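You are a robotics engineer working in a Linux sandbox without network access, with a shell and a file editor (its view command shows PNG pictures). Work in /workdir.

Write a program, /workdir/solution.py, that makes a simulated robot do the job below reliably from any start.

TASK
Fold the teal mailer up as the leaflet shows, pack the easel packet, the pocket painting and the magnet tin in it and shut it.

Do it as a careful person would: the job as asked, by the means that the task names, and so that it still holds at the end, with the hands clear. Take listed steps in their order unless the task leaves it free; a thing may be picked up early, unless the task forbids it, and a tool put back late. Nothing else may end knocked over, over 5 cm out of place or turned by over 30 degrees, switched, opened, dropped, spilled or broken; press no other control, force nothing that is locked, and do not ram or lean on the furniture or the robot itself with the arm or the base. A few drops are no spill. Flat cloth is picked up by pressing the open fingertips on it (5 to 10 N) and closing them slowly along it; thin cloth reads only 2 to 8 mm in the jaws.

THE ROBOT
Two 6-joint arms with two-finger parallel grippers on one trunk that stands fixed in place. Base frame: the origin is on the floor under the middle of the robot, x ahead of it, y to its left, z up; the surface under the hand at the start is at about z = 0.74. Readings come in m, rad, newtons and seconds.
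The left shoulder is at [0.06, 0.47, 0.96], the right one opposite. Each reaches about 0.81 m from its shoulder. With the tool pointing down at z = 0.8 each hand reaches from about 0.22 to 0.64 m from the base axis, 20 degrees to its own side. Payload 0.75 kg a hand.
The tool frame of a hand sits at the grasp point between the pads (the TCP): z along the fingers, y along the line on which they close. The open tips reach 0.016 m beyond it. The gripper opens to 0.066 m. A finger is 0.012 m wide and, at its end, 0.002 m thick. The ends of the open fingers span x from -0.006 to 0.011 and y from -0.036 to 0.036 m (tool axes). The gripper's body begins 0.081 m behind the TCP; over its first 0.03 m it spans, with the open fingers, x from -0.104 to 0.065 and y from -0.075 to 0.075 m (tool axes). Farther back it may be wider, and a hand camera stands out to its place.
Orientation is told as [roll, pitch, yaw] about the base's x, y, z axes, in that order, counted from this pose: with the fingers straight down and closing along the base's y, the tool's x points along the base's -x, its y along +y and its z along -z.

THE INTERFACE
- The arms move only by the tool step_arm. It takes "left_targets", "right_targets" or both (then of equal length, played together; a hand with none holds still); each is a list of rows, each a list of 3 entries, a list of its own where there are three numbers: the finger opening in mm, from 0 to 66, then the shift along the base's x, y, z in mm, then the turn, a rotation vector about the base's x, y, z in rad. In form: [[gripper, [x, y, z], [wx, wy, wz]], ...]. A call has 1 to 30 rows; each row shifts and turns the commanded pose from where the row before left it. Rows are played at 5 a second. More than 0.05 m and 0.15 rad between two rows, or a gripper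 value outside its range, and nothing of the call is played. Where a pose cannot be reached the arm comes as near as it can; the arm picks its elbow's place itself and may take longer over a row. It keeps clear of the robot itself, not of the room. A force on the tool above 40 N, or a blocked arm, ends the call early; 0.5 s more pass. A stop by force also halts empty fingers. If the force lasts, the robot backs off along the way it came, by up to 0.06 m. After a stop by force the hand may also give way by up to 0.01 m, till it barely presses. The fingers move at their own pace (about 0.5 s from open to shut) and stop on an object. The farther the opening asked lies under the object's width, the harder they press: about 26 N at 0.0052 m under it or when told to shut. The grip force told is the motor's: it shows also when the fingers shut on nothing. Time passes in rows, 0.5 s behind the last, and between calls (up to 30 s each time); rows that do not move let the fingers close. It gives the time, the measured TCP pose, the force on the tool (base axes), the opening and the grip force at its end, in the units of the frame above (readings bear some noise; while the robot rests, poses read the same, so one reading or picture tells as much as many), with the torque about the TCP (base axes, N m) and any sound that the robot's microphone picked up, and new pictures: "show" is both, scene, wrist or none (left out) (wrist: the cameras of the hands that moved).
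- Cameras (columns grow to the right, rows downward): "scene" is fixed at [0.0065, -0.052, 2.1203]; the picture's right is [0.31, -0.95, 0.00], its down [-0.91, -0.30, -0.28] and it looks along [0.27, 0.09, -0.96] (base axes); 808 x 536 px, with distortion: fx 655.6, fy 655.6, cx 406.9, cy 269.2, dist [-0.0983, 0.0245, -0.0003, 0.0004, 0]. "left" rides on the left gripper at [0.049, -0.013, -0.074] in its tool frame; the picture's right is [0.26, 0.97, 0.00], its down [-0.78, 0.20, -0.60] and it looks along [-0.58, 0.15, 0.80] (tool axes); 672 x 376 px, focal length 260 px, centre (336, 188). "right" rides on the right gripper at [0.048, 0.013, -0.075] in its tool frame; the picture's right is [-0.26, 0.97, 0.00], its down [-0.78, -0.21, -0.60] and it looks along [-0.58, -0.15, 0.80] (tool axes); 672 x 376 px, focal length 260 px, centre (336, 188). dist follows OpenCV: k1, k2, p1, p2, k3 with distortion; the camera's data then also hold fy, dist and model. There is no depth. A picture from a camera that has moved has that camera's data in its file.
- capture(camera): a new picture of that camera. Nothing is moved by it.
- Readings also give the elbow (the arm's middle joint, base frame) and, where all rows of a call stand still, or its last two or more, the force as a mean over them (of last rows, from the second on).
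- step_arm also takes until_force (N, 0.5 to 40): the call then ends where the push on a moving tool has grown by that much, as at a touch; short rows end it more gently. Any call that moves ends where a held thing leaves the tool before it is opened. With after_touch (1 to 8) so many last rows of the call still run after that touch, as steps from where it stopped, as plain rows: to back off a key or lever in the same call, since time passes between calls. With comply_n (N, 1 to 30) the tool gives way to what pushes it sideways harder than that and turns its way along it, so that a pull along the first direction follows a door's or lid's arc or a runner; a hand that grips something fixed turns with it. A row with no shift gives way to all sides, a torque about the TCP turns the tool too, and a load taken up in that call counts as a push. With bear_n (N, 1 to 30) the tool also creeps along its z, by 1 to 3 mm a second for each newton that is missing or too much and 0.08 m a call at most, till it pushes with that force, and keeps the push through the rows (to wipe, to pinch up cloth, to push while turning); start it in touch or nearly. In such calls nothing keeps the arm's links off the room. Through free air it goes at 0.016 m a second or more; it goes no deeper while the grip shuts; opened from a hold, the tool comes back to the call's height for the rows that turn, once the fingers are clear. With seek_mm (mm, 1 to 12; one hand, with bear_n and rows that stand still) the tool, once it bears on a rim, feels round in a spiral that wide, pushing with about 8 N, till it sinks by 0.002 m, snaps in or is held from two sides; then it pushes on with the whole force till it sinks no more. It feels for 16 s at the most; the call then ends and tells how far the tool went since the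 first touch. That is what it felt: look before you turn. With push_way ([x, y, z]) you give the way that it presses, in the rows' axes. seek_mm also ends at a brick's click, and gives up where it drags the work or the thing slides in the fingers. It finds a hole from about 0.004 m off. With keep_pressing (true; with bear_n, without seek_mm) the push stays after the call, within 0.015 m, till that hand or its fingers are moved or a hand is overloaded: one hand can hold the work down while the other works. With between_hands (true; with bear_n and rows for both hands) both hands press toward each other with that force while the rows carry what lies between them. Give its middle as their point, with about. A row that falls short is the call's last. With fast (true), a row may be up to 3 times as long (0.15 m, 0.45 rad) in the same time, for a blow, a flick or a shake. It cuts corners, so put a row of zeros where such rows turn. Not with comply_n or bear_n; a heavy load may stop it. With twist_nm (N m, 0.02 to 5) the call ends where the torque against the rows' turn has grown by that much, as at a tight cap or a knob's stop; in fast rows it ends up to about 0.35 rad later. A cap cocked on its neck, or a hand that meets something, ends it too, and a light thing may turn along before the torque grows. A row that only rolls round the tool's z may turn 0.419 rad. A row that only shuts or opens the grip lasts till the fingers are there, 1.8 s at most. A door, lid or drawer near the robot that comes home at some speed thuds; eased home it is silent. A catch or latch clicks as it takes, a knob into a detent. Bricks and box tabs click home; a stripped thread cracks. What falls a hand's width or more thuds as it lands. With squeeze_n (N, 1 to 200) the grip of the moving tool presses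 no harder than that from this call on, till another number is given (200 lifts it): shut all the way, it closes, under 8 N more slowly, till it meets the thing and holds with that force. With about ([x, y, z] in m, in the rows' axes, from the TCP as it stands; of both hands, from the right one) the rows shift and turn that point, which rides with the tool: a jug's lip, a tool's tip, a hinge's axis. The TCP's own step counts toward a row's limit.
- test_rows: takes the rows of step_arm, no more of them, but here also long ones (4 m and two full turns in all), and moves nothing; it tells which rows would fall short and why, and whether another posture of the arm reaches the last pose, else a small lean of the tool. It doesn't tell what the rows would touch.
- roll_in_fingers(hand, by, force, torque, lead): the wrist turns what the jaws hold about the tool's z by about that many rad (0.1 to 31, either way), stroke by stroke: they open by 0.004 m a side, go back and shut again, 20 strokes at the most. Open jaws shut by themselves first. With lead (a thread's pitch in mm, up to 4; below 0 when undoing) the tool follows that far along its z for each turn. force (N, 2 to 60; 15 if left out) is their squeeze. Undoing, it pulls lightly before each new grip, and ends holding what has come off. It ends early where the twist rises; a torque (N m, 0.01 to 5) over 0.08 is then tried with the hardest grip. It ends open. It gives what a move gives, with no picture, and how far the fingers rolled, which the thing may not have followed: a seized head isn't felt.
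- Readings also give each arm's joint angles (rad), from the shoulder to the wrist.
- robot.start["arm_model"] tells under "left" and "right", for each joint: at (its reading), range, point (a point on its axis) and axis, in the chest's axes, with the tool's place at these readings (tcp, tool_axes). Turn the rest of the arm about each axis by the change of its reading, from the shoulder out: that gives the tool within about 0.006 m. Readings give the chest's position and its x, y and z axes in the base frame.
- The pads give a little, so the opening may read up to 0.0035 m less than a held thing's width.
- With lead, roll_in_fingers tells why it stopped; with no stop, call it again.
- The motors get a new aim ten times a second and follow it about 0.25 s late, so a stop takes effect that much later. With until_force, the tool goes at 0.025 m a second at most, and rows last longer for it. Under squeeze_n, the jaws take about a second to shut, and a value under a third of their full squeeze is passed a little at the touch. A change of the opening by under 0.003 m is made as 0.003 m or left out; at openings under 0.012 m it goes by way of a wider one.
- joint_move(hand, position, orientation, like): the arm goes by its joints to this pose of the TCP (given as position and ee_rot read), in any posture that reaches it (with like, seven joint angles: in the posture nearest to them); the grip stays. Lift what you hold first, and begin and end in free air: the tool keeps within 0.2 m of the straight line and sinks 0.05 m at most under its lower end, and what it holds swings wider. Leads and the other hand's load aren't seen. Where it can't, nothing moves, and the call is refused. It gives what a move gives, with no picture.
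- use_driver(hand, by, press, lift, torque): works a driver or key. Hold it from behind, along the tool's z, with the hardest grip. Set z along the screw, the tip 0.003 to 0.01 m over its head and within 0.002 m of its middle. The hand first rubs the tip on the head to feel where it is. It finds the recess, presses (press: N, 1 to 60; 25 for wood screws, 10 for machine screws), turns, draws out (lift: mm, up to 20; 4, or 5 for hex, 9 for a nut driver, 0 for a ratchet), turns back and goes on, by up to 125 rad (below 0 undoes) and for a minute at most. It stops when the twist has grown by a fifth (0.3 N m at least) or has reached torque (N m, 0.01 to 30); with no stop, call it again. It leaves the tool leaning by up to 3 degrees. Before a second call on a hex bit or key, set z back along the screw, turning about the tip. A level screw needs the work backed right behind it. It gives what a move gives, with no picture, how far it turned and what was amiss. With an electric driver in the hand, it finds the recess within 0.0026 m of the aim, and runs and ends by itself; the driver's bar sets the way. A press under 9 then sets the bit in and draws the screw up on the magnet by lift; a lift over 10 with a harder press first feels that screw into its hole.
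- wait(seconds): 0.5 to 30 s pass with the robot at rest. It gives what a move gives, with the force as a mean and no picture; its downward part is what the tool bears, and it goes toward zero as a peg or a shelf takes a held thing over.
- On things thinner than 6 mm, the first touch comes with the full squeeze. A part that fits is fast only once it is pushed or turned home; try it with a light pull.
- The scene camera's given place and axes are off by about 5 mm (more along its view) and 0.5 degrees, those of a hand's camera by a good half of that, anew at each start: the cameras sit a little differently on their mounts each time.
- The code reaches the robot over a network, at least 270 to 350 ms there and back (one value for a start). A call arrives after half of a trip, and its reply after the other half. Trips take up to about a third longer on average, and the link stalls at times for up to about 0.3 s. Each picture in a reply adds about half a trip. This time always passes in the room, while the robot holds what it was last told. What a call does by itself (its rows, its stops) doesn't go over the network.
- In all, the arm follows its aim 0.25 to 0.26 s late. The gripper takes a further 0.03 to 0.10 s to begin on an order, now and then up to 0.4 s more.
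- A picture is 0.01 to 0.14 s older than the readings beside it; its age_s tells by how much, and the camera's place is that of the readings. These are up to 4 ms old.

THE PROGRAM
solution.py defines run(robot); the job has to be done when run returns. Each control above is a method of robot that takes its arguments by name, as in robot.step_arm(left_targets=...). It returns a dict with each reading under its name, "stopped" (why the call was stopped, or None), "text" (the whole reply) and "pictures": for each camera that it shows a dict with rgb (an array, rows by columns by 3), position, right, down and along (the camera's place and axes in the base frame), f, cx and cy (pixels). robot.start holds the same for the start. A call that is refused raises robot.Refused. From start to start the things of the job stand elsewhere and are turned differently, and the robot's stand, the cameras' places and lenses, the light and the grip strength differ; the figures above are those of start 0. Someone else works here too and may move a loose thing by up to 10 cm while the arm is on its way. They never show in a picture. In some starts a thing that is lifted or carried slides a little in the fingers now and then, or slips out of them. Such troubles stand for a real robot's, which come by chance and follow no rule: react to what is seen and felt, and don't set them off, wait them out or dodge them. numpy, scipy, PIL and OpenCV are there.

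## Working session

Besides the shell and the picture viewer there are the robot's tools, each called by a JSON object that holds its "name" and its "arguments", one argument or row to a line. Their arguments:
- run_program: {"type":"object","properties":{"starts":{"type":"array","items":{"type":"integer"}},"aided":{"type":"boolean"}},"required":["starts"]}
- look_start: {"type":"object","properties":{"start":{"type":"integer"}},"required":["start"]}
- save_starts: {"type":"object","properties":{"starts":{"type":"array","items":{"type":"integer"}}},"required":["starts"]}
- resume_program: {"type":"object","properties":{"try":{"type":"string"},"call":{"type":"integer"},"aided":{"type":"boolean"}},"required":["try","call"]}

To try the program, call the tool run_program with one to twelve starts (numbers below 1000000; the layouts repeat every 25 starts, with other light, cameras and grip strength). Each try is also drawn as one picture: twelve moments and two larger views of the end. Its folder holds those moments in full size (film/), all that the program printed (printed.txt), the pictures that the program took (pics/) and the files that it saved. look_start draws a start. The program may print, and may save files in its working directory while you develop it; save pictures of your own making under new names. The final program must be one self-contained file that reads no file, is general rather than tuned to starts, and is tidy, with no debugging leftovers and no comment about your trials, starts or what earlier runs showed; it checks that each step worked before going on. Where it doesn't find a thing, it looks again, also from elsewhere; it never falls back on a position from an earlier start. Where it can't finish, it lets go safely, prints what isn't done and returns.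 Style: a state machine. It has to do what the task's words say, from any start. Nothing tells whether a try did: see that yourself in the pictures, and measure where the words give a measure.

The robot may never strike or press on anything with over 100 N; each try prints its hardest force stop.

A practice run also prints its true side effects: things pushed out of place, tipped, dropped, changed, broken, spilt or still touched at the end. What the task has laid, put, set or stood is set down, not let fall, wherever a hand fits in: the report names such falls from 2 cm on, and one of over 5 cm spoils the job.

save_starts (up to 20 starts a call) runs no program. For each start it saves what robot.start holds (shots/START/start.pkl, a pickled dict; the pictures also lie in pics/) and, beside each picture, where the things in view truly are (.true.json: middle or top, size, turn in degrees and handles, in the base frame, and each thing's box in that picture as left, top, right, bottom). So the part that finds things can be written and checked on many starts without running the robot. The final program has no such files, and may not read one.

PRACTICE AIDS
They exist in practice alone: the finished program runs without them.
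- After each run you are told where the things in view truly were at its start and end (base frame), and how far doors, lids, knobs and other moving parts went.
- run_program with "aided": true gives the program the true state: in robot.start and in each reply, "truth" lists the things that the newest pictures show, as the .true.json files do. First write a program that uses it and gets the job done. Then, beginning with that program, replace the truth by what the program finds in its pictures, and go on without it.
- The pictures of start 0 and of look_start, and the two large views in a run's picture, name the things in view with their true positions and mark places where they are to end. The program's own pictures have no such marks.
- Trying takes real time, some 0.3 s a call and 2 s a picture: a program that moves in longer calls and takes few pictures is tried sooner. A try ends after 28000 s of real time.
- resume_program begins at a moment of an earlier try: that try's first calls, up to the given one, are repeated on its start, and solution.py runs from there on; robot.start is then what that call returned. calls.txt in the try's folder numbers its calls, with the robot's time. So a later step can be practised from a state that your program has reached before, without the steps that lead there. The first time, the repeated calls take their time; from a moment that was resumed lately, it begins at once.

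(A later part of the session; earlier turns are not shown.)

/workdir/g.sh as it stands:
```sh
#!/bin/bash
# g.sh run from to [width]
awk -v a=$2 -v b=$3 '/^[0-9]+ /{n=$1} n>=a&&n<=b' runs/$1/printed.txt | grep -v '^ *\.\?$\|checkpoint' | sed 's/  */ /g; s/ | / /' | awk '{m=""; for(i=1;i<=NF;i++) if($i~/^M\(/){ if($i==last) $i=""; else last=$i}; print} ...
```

```bash
cd /workdir && ls && wc -l src/* && ./g.sh 058_start25 385 455
```

```text
D.pkl
LY.pkl
V.pkl
build.py
cl.py
crops.pkl
d.sh
dev.py
df.sh
dry.py
e.py
e1.py
ed.py
fit0.py
fit1.py
fit2.py
fit3.py
fit4.py
g.sh
gen.py
kin.py
lib0.py
lib1.py
mont.py
off.py
old_job.py
ov.py
p.sh
pics
poses.txt
pv.py
reach.py
runs
rv.py
s.sh
sel.py
shots
solution.py
src
start0
t.py
t10.py
t11.py
t12.py
t13.py
t14.py
t15.py
t16.py
t17.py
t18.py
t2.py
t3.py
t4.py
t5.py
t6.py
t6e.py
t7.py
t8.py
t9.py
v
  302 src/a_core.py
   68 src/b_mailer.py
  347 src/c_vision.py
  130 src/c_wares.py
  227 src/d_hand.py
  244 src/e_steps.py
   78 src/f_lid.py
  144 src/f_pack.py
  358 src/g_job.py
 1898 total
385 r(-12,-173,134) e(-2,2,-1) F(3,2,-3) g65.7 M(378,-11)y3 
 see (381,-14)y3 Lid=-0 T=59 LT=90[94] 
386 fold_wing r(-11,-173,133) e(-1,2,-2) F(-3,-1,1) g65.7 
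 see (382,-14)y3 Lid=-0 LT=90[94] 
387 r(72,-102,100) e(-1,3,0) F(-6,-4,2) g0.0 
388 r(34,-48,96) e(0,2,-3) F(-6,-4,3) g0.0  RW=150 Lid=-2 T=56
389 M(379,-11)y3 RW=152 
390 r(30,-98,99) e(1,1,-1) F(-4,-1,2) g0.0  RW=88
391 r(-12,-174,134) e(-2,1,-1) F(4,2,-2) g65.7 
 see (382,-14)y3 Lid=-2 LT=90[94] RW=100[88] 
392 leave_wall l(-53,-49,59) e(1,-1,1) F(-2,4,3) g2.4 
393 l(-53,-49,59) e(1,-2,1) F(-1,2,1) g65.7 
394 l(-84,-28,84) e(1,2,-2) F(4,-5,-2) g65.7 
395 l(-46,179,139) e(0,-1,1) F(3,-4,-1) g65.7 
396 l(-44,180,141) e(1,0,1) F(4,-4,-1) g65.7 
 see (384,-13)y3 LW=102[90] LT=90[94] LI=90[86] RW=98[88] 
397 - r(-46,-178,139) e(-1,2,-1) F(4,4,-1) g65.7 
-- shut_lid
398 tuck_flap l(78,70,37) e(0,-2,1) F(-5,3,2) g0.0 
399 l(79,47,30) e(1,-1,2) F(-6,3,2) g0.0 
400 l(60,46,30) e(2,-2,2) F(-6,4,3) g0.0 
401 r(-39,-90,223) e(1,0,-2) F(-2,-4,-1) g65.7 
 see (382,-14)y3 Lid=-1 T=56 LW=102[90] LT=90[94] LI=90[86] misfit 0.19
402 r(52,10,207) e(0,2,-3) F(0,0,2) g53.7  T=63 Lid=-0
403 r(-18,12,109) e(-4,3,-1) F(-1,1,5) g53.7 M(384,-10)y4 T=108 Lid=48 B=91 
404 r(-20,12,99) e(-2,4,4) F(-2,-1,9) g54.3  Lid=54
405 r(-15,16,101) e(1,7,13) F(-5,-7,11) g54.6 
406 r(-26,14,85) e(0,6,4) F(-4,-3,4) g63.6 M(384,-11)y4 Lid=76 T=63 
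407 r(-27,13,81) e(-1,6,4) F(-1,1,11) g65.7  Lid=86 T=53
408 l(-36,178,142) e(2,-1,3) F(0,1,-4) g66.0 
409 l(-44,178,143) e(1,-2,3) F(0,0,-3) g66.0 
410 r(-27,11,149) e(0,-2,-1) F(0,0,-2) g66.0 M(382,-16)y4 Lid=53 
411 look_at_lid r(-30,-177,134) e(-2,1,-3) F(1,0,2) g66.0 
412 r(-40,-170,77) e(-2,0,-3) F(0,0,1) g66.0 
 see (385,-18)y5 Lid=55 LW=101[90] LT=90[94] LI=90[86] 
413 r(-46,-178,140) e(-1,2,0) F(4,2,-2) g66.0 
Trouble in the step 'shut the lid': the tuck flap did not go in.
414 back_off l(-41,181,147) e(3,-4,7) F(1,-1,-2) g66.0 
415 l(-41,181,148) e(3,-4,8) F(2,-2,-1) g66.0 
416 l(-40,179,153) e(1,-2,5) F(-1,2,0) g66.0 
417 r(-46,-179,140) e(-1,1,0) F(4,2,-1) g66.0 
418 r(-46,-179,140) e(-1,1,0) F(4,3,-1) g66.0 
419 r(-47,-178,140) e(-1,1,0) F(3,2,-2) g66.0 
420 look_over l(-60,173,201) e(0,-2,1) F(-2,2,-2) g66.0 r(-62,-173,198) e(-2,2,-2) F(-4,-2,0) g66.0 
 see (385,-18)y5 Lid=56 T=94[52] LW=101[90] LT=90[94] LI=90[86] 
-- shut_lid
421 tuck_flap l(77,47,31) e(-1,-1,3) F(-6,4,2) g0.0 
422 l(59,48,29) e(1,0,1) F(-6,3,3) g0.0 
423 r(-39,-90,223) e(1,0,-2) F(-3,-4,0) g66.0 
 see (384,-18)y5 Lid=57[53] T=94 LW=101[90] LT=90[94] LI=90[86] 
424 r(-34,10,105) e(-6,1,-3) F(-2,-1,2) g54.3 M(383,-16)y4 T=80 Lid=65 
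425 r(-22,11,92) e(-5,2,-3) F(-2,0,4) g54.3 M(391,-16)y8 T=90 Lid=72 
426 r(-21,13,88) e(-6,4,0) F(-7,-8,3) g54.3 M(391,-15)y8 T=83 
427 r(-26,12,84) e(-1,4,3) F(-4,-4,2) g63.6  Lid=79 T=63
428 r(-27,11,81) e(-1,4,4) F(-2,0,12) g65.1  Lid=86 T=50
429 l(-37,178,141) e(1,-1,2) F(0,0,-3) g66.0  T=48
430 l(-43,179,142) e(2,-1,2) F(0,2,-2) g66.0 
431 r(-27,11,148) e(0,-1,-2) F(1,0,-2) g66.0 M(391,-16)y8 T=50 Lid=54 
432 look_at_lid r(-30,-176,134) e(-2,2,-3) F(1,1,2) g66.0 
433 r(-40,-170,77) e(-2,0,-3) F(1,0,2) g66.0 
 see (393,-17)y8 Lid=55 LW=101[90] LT=90[94] LI=90[86] 
434 r(-45,-179,139) e(0,1,-1) F(5,2,-1) g66.0 
Trouble in the step 'shut the lid': the tuck flap did not go in.
435 back_off l(-40,179,145) e(3,-3,5) F(0,0,-1) g66.0 
436 l(-40,179,145) e(3,-3,5) F(1,0,-1) g66.0 
437 l(-40,179,144) e(0,-1,-2) F(-3,3,0) g66.0 
438 r(-46,-180,139) e(-1,0,-1) F(3,1,-1) g66.0 
439 r(-46,-180,139) e(-1,0,-1) F(4,0,-1) g66.0 
440 r(-45,-179,138) e(0,1,-1) F(4,2,1) g66.0 
441 look_over l(-60,174,201) e(0,-1,1) F(0,0,-3) g66.0 r(-60,-173,198) e(0,2,-2) F(-4,-4,-1) g66.0 
 see (394,-17)y8 Lid=57 T=94[50] LW=101[90] LT=90[94] LI=90[86] 
-- shut_lid
442 tuck_flap l(76,45,29) e(-2,-3,1) F(-5,3,2) g0.0 
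443 l(60,48,30) e(2,0,2) F(-6,4,3) g0.0 
444 r(-40,-89,221) e(0,1,-4) F(-3,-4,-1) g66.0 
 see (392,-18)y8 Lid=58[54] T=94 LW=101[90] LT=90[94] LI=90[86] 
445 r(-35,11,102) e(-6,2,-5) F(-3,0,2) g54.3 M(391,-14)y8 T=79 Lid=66 
446 r(-22,11,91) e(-4,2,-4) F(-2,-1,3) g54.3 M(399,-14)y12 T=90 Lid=72 
447 r(-20,14,87) e(-4,5,0) F(-6,-7,2) g54.3  T=84
448 r(-25,12,83) e(0,4,2) F(-4,-4,2) g66.0  Lid=80 T=62
449 r(-25,12,81) e(1,4,4) F(-2,-2,11) g65.7  Lid=86 T=52
450 l(-35,178,142) e(2,-1,3) F(1,0,-2) g66.0  T=50
451 l(-44,180,139) e(1,0,-1) F(-3,4,0) g66.0 
452 r(-24,12,146) e(2,0,-4) F(0,1,-3) g66.0 M(399,-15)y12 Lid=54 
453 look_at_lid r(-29,-176,135) e(-2,2,-3) F(0,0,2) g66.0 
454 r(-40,-170,75) e(-2,0,-5) F(1,1,2) g66.0 
 see (401,-16)y12 Lid=55 LW=101[90] LT=90[94] LI=90[86] 
455 r(-46,-178,139) e(-1,2,-1) F(5,3,-2) g66.0 
Trouble in the step 'shut the lid': the tuck flap did not go in.
UNDONE ['shut the lid']
```

```bash
cd /workdir && cat src/f_lid.py src/g_job.py
```

```text
# --------------------------------------------------------------------- lid

FLANK = Way((-10, -175, 135), rz(-10) @ tool(0, 62), OPEN)
LEVEL = Way((-38, -170, 80), rz(-10) @ tool(80, 62), OPEN)
TO_BACK = [Way(place, rz(yaw) @ tool(66, 58), 0) for place, yaw in (((80, -170, 70), 10), ((78, -48, 28), 18), ((58, -48, 28), 27))]


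def fold_wing(hand, last=155):
    def way(angle):
        turn = rz(np.interp(angle, [30, 150], [24, -12])) @ tool(0, 62)
        return Way(hand.on("wing", (152, -110, -5), wing=angle), turn, 0)

    hand.look(FLANK, lid=(hand.angle("lid"), 5))
    first = hand.angle("wing") - 20
    hand.go(moved(way(first), (10, -55, 20)), way(first))
    hand.go(*map(way, span(first, last)), speed=7)
    hand.pause(4)
    hand.go(*map(way, span(last, 60, 18)))
    hand.look(FLANK, lid=(hand.angle("lid"), 8), wing=(80, 35))


def fold_flap(hand, last=108):
    def way(angle, gap=0.0, away=0.0):
        turn = ry(90 - hand.angle("back") - hand.angle("lid") - angle) @ tool(-90, 85)
        return Way(hand.on("flap", (269, -55, CARD / 2), flap=angle) - away * turn[:, 2], turn, gap)

    hand.look(way(hand.angle("flap"), 50, 90), lid=(hand.angle("lid"), 5), flap=(hand.angle("flap"), 5))
    first = hand.angle("flap")
    hand.go(way(first, 50), speed=15)
    hand.go(way(first))
    hand.go(*map(way, span(first, last)), speed=7)
    hand.pause(3)
    rest = 0.645 * (last - 15)
    hand.go(*map(way, span(last, rest)))
    hand.go(way(rest, 30))
    hand.look(way(rest, 30, 50), FLANK, lid=(hand.angle("lid"), 8), flap=(rest, 15))


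def tuck_flap(hand):
    """With one finger on the flap and the other over the lid, lower the lid and lead the flap behind the front wall."""
    def on_flap(lid, flap=115):
        return Way(hand.on("flap", (265, 5, 0), lid=lid, flap=flap), tool(-82, 5, -25), 54, (3, -27, 16))

    def on_lid(lid):
        gap = np.interp(lid, [68, 80], [54, OPEN])
        return Way(hand.on("lid", (171, 12, 0), lid=lid), tool(-82, 5, np.interp(lid, [68, 90], [-8, 10])), gap, (3, gap / 2, 16))

    hand.other.go(FLANK, *TO_BACK[:-1])
    hand.other.go(TO_BACK[-1], speed=4)
    hand.look(Way((-40, -90, 225), tool(-45, 10, -20), OPEN), lid=(hand.angle("lid"), 5), flap=(hand.angle("flap"), 5))
    first = (hand.angle("lid"), hand.angle("flap"))
    hand.go(moved(on_flap(*first), (-10, 0, 30)), on_flap(*first), speed=20)
    hand.go(*[on_flap(*pair) for pair in np.linspace(first, (47, 115), 14)], *map(on_flap, span(51, 62, 4)), speed=6)
    hand.go(*[on_flap(62)._replace(turn=tool(-82, 5, lean)) for lean in span(-22, -8, 3)])
    hand.go(*map(on_lid, span(70, 80, 3)), speed=3)
    hand.go(*map(on_lid, span(80, 90, 3)), on_lid(90)._replace(force=-8 * UP), speed=3)
    hand.other.go(*TO_BACK[-2::-1], FLANK, BESIDE)
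    hand.rise(150)
    hand.mailer.angles["flap"] = 89
    look_at_lid(hand)
    check(hand.angle("lid") > 70, "the tuck flap did not go in")


def press_lid(hand):
    way = Way((-40, -5, 71), tool(0, 0, -8), OPEN)
    hand.go(moved(way, (0, 0, 50)))
    hand.go(way, way._replace(force=-8 * UP), way._replace(force=-16 * UP), speed=5)
    hand.pause(4)
    hand.go(way, moved(way, (0, 0, 50)), speed=6)
    look_at_lid(hand)


def look_at_lid(hand):
    """Seen level from the side, a lid that is not down stands out over the walls."""
    hand.look(BESIDE, FLANK, LEVEL, lid=(90, 18))
    hand.go(FLANK, BESIDE)


# --------------------------------------------------------------------- job

PARK = Way((330, -300, 960), tool(45, 5), OPEN, TCP)
OVERVIEW = Way((-60, -175, 200), tool(55, 15), OPEN)
SURVEY = [((300, -150, 900), tool(-10, 15)), ((370, -140, 850), tool(20, 45)), ((320, -220, 855), tool(75, 0, -10)),
          ((420, -90, 870), tool(95, 25, 15)), ((480, -230, 915), tool(125, 20)), ((400, -130, 885), tool(175, 25, -10))]
LOOKOUTS = [(280, -300, 975, 0), (430, -300, 975, 0), (350, -430, 940, -30), (500, -380, 940, 0), (400, -260, 950, 40),
            (330, -300, 950, 170), (260, -200, 950, 60)]
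FAR, NEAR = frame(origin=(405, 0, BOARD_Z)), frame(origin=(360, -10, BOARD_Z))
TRIES = 4


class Job:
    """The states of the job. Each does what is still missing of its step, or raises Trouble."""

    def __init__(self, robot):
        self.rig, self.mailer = Rig(robot), Mailer()
        self.left, self.right = (Hand(self.rig, self.mailer, side) for side in (LEFT, RIGHT))
        self.board, self.places, self.packed, self.troubles = None, {}, 0, 0

    # ---- helpers

    def hand_for(self, pose):
        return self.left if (inverse(self.mailer.pose) @ pose)[1, 3] > 0 else self.right

    def nearer_hand(self):
        return self.left if self.mailer.pose[1, 3] > 0 else self.right

    def middle(self):
        """The place between the arms to which the blank can go while it is flat."""
        return frame(origin=(min(self.board[0, 3] - 58, 345), 0, BOARD_Z))

    def others(self, thing):
        return np.concatenate([np.zeros((0, 2))] + [outline_of(other, self.places[other.name])
                                                    for other in THINGS[self.packed:] if other is not thing])

    def bring(self, goal, hand, within=14.0):
        """Slide the mailer to a pose, by a back ear or by a finished side wall."""
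        for _ in range(2):
            if offset(goal, self.mailer.pose) < within:
                return
            self.rig.move({-hand.side: [placed(moved(READY, (0, -70, 0)), -hand.side, goal)]})
            if self.mailer.locked:
                hold_wall(hand, TO_SIDE, 0)
                hand.drag(TO_SIDE[-1]._replace(gap=0), goal)
                leave_wall(hand, TO_SIDE)
            else:
                slide_by_ear(hand, goal)
                hand.withdraw()
        check(offset(goal, self.mailer.pose) < within + 12, "the mailer did not slide to its place")

    def space(self):
        """Where things are not in the way of the mailer and of the fingers at work on it."""
        poses, outline, shapes = [self.mailer.pose, NEAR], box((-75, 85), (-180, 180)), []
        if "back" not in self.mailer.locked:
            poses, outline = [self.mailer.pose, FAR, NEAR], BLANK[BLANK[:, 0] < 110]
            shapes += [(pose, box((-35, 35), (-278, 278))) for pose in (FAR, NEAR)]
        if self.right.angle("back") < 15:
            poses, outline = [self.mailer.pose, self.middle(), FAR, NEAR], BLANK
            shapes += [(pose, box((60, 110), (-185, 185))) for pose in poses[:2]]
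        shapes += [(a + (b - a) * part, outline) for a, b in zip(poses, poses[1:]) for part in np.linspace(0, 1, 20)]
        return Space(self.rig.arms.values(), shapes)

    def find_things(self):
        """Look over the board from one place after another till all things that are still to pack are seen well."""
        things = THINGS[self.packed:]
        self.places, best = {}, {thing.name: thing.sure for thing in things}
        for x, y, z, yaw in np.roll(LOOKOUTS, -self.troubles, axis=0):
            sought = [thing for thing in things if best[thing.name] < thing.sure + 0.04]
            if not sought:
                break
            ways = {}
            for hand in (self.left, self.right):
                place, straight = hand.local(frame(origin=(x, 0.6 * self.board[1, 3] - hand.side * y, z)))
                ways[hand.side] = [placed(way, hand.side, self.mailer.pose) for way in hand.via(Way(place, tool(yaw + straight), OPEN))]
            self.rig.move(ways, 45, "wrist")
            for hand in (self.left, self.right):
                for thing in sought:
                    score, pose = find_thing(thing, hand.view(), frame(origin=(460, 280 * hand.side, BOARD_Z + THICK)), 290)
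                    if score > best[thing.name]:
                        best[thing.name], self.places[thing.name] = score, pose
        check(len(self.places) == len(things), "not all things are to be seen")

    # ---- states

    def survey(self):
        """find the flat mailer"""
        sightings, pose = [], None
        for side in NAME:
            way = placed(PARK, side)
            self.rig.jump(side, frame(way.turn, way.place))
        for hand in (self.left, self.right):
            for place, turn in SURVEY:
                shift = np.zeros(3) if pose is None else (pose[:3, 3] - [335, 0, BOARD_Z]) * 0.4
                self.rig.move({hand.side: [placed(Way(place, turn, OPEN, TCP), hand.side, frame(origin=shift))]}, 45, "wrist")
                guess = search_blank(hand.view())
                fit = None if guess is None else fit_blank(hand.view(), guess)
                if fit:
                    pose = guess
                    sightings.append((hand.view(), *fit))
            self.rig.move({hand.side: [placed(PARK, hand.side)]}, 45)
            check(sum(view.arm is hand.arm for view, _, _ in sightings) >= 4, "the flat mailer is not to be seen")
        pose, miss = calibrate(sightings, pose)
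        check(miss < 12, "the views of the flat mailer do not agree")
        self.mailer.pose, self.board = pose, pose @ frame(origin=(80, 0, 0))

    def clear_space(self):
        """make room for the work"""
        for _ in range(len(THINGS) + 2):
            self.find_things()
            space = self.space()
            blocking = [thing for thing in THINGS[self.packed:] if space.distance(outline_of(thing, self.places[thing.name])) < 8]
            if not blocking:
                return
            thing = max(blocking, key=lambda thing: abs(self.places[thing.name][1, 3]))
            pose = self.places[thing.name]
            hand, others = self.hand_for(pose), self.others(thing)
            set_aside(hand, thing, pose, free_spot(thing, pose, hand.side, space, self.board, others), others)
        raise Trouble("things are still in the way")

    def stand_back_ear(self, hand):
        if hand.angle("back_ear") > 85:
            return
        holder = hand.other
        holder.look(READY)
        hold_in_line(holder)
        if hand.angle("back_ear") < 9:
            lift_back_ear(hand)
        if holder.angle("back_ear") > 30:
            holder.rise(75)
            holder.hold(-12, -50, tool(90, 35), 50, 16)
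        hand.look(BY_EAR)
        for last in (155, 163, 168):
            if hand.angle("back_ear") < 87:
                fold_back_ear(hand, last)
        holder.withdraw()
        check(hand.angle("back_ear") > 80, "a back ear does not stand")

    def fold_back_ears(self):
        """fold the back ears"""
        first = max((self.nearer_hand(), self.nearer_hand().other), key=lambda hand: hand.angle("back_ear") > 30)
        self.stand_back_ear(first)
        self.bring(self.middle(), first, 18)
        self.stand_back_ear(first.other)

    def raise_back_wall(self):
        """raise the back wall"""
        for _ in range(3):
            if self.right.angle("back") < 40:
                flat = self.right.angle("back") < 15
                self.bring(self.middle() if flat else NEAR, self.right, 40)
                self.left.look(READY)
                self.left.hold(-31 if flat else -41, -55, tool(-90, 20), 0, 16)
                raise_back(self.right)
                self.left.withdraw()
        check(self.right.angle("back") > 33, "the back wall does not stay up")

    def raise_front_wall(self):
        """raise the front wall"""
        self.bring(FAR, self.right)
        if self.right.angle("front") < 33:
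            self.left.look(READY)
            self.left.hold(6, -29, tool(-90, 15), OPEN, 24)
            for _ in range(2):
                if self.right.angle("front") < 7:
                    lift_front(self.right)
            check(self.right.angle("front") > 6, "the front wall did not lift")
            raise_front(self.right)
            self.left.let_up()
        self.left.hold(34, -30, tool(-90, 15), 16, 16)
        for last in (148, 154):
            if self.right.angle("front") < 81:
                crease_front(self.right, last)
        self.left.withdraw()
        check(self.right.angle("front") > 74, "the front wall does not stand")

    def fold_front_ears(self):
        """fold the front ears"""
        self.bring(FAR, self.right, 25)
        for hand in (self.left, self.right):
            if hand.angle("front_ear") < 87:
                hand.other.hold(-4, -25, tool(-90, 14), 60, 18)
                hand.look(READY, front=(hand.angle("front"), 4))
                for last in (168, 173):
                    if hand.angle("front_ear") < 87:
                        fold_front_ear(hand, last)
                hand.other.withdraw()
                check(hand.angle("front_ear") > 84, "a front ear does not stay in")

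    def raise_right_wall(self):
        """raise the right side wall"""
        self.bring(NEAR, self.left)
        if self.right.angle("outer") < 26:
            self.left.hold(-4, -25, tool(-90, 14), 60, 18)
            self.start_side(self.right)
            self.left.withdraw()

    def start_side(self, hand):
        if hand.angle("inner") < 8:
            lift_side(hand)
        if hand.angle("outer") < 26:
            raise_side(hand)

    def finish_side(self, hand):
        self.rig.clicks = 0
        roll_side(hand)
        set_tabs(hand)
        press_ridge(hand)

    def lock_right_wall(self):
        """roll the right side wall in"""
        self.bring(NEAR, self.left, 20)
        grip = hold_back(self.left)
        try:
            self.right.look(READY, back=(self.right.angle("back"), 4))
            right_front(self.right)
            if self.right.angle("back_ear") < 87:
                right_back_ear(self.right)
            self.finish_side(self.right)
        except Trouble:
            self.right.back_off()
            lower_back(self.left, grip)
            raise

    def lock_left_wall(self):
        """raise the left side wall and roll it in"""
        held = self.left.arm.gap_aimed == 0
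        if not held:
            self.bring(NEAR, self.right, 25)
        hold_wall(self.right, TO_SIDE)
        if held:
            self.left.unpinch()
        self.left.look(BESIDE, back=(86, 4), back_ear=(self.left.angle("back_ear"), 8))
        if self.left.angle("back_ear") < 87:
            right_back_ear(self.left)
        self.start_side(self.left)
        self.finish_side(self.left)
        self.mailer.lock(["front", "back"])
        self.left.go(BESIDE)
        leave_wall(self.right, TO_SIDE)

    def pack_things(self):
        """pack the magnet tin, the pocket painting and the easel packet"""
        self.bring(NEAR, self.right, 25)
        if self.troubles and self.packed < len(THINGS):
            self.right.go(*self.right.via(Way((-50, -190, 120), tool(-90, 0, -17), OPEN)), Way((-35, -60, 110)))
            if lies_inside(self.right, THINGS[self.packed], CARD + THICK * self.packed):
                self.packed += 1
        self.clear_space()
        for thing in THINGS[self.packed:]:
            pose = self.places[thing.name]
            hand = self.hand_for(pose)
            hand.other.go(*hand.other.via(BESIDE))
            pack(hand, thing, pose, CARD + THICK * self.packed, self.others(thing))
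            self.packed += 1
            hand.look(BESIDE)

    def fold_lid_parts(self):
        """fold the lid's wings and tuck flap"""
        self.bring(NEAR, self.right, 30)
        for hand in (self.left, self.right):
            flap = hand is self.right and hand.angle("flap") < 50
            if flap or hand.angle("wing") < 82:
                hand.go(BESIDE, FLANK)
                hold_wall(hand.other, TO_FRONT, 10)
                if flap:
                    fold_flap(hand)
                    check(hand.angle("flap") > 45, "the tuck flap does not stay bent")
                for last in (155, 163):
                    if hand.angle("wing") < 82:
                        fold_wing(hand, last)
                leave_wall(hand.other, TO_FRONT)
                hand.go(BESIDE)
                check(hand.angle("wing") > 78, "a wing does not stay in")

    def shut_lid(self):
        """shut the lid"""
        if self.right.angle("lid") < 15:
            self.bring(NEAR, self.right, 35)
        if self.right.angle("lid") < 70:
            tuck_flap(self.right)
        press_lid(self.right)
        check(self.right.angle("lid") > 85, "the lid does not stay shut")
        self.look_over(["flap"])
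        check(self.right.angle("flap") > 76, "the tuck flap is not inside")

    # ---- after trouble

    def let_go(self):
        """Set down what the hands carry, let go of the card and draw the hands clear of it."""
        for hand in sorted((self.left, self.right), key=lambda hand: -hand.arm.load[2]):
            try:
                hand.back_off()
            except Trouble as trouble:
                print(f"The {hand.arm.name} hand could not draw back: {trouble}.")

    def look_over(self, creases):
        self.rig.move({hand.side: [placed(way, hand.side, self.mailer.pose) for way in hand.via(OVERVIEW)]
                       for hand in (self.left, self.right)}, show="wrist")
        self.mailer.update([self.left.view(), self.right.view()],
                           {crease: (self.mailer.angles[crease], 25) for crease in creases if crease not in self.mailer.locked})

    def recover(self, creases):
        """See anew how everything lies."""
        if self.mailer.pose is not None:
            self.let_go()
            self.look_over(creases)
            if "back" not in self.mailer.locked:
                self.clear_space()


def both(*parts):
    return [f"{side} {part}" for part in parts for side in NAME.values()]


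# Each state, with the creases that it moves.
STATES = [
    (Job.survey, []),
    (Job.clear_space, []),
    (Job.fold_back_ears, both("back ear")),
    (Job.raise_back_wall, ["back", *both("back ear")]),
    (Job.raise_front_wall, ["front", *both("front ear")]),
    (Job.fold_front_ears, ["front", *both("front ear")]),
    (Job.clear_space, []),
    (Job.raise_right_wall, ["right outer", "right inner"]),
    (Job.lock_right_wall, ["back", "front", "right outer", "right top", "right inner", *both("back ear")]),
    (Job.lock_left_wall, ["left outer", "left top", "left inner", "left back ear"]),
    (Job.pack_things, ["lid"]),
    (Job.fold_lid_parts, ["lid", "flap", *both("wing")]),
    (Job.shut_lid, ["lid", "flap"]),
]


def work(job, state=0):
    """Go through the states; one that meets trouble is entered again after a fresh look."""
    while state < len(STATES):
        step, creases = STATES[state]
        try:
            if job.troubles:
                job.recover(creases)
            step(job)
            state, job.troubles = state + 1, 0
        except Trouble as trouble:
            print(f"Trouble in the step '{step.__doc__}': {trouble}.")
            job.troubles += 1
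            if job.troubles == TRIES:
                break
    return [step.__doc__ for step, _ in STATES[state:]]


def run(robot):
    job = Job(robot)
    undone = work(job)
    if undone and job.mailer.pose is not None:
        job.let_go()
    print("Not done: " + "; ".join(undone) + "." if undone else "The mailer is folded, packed and shut.")
```

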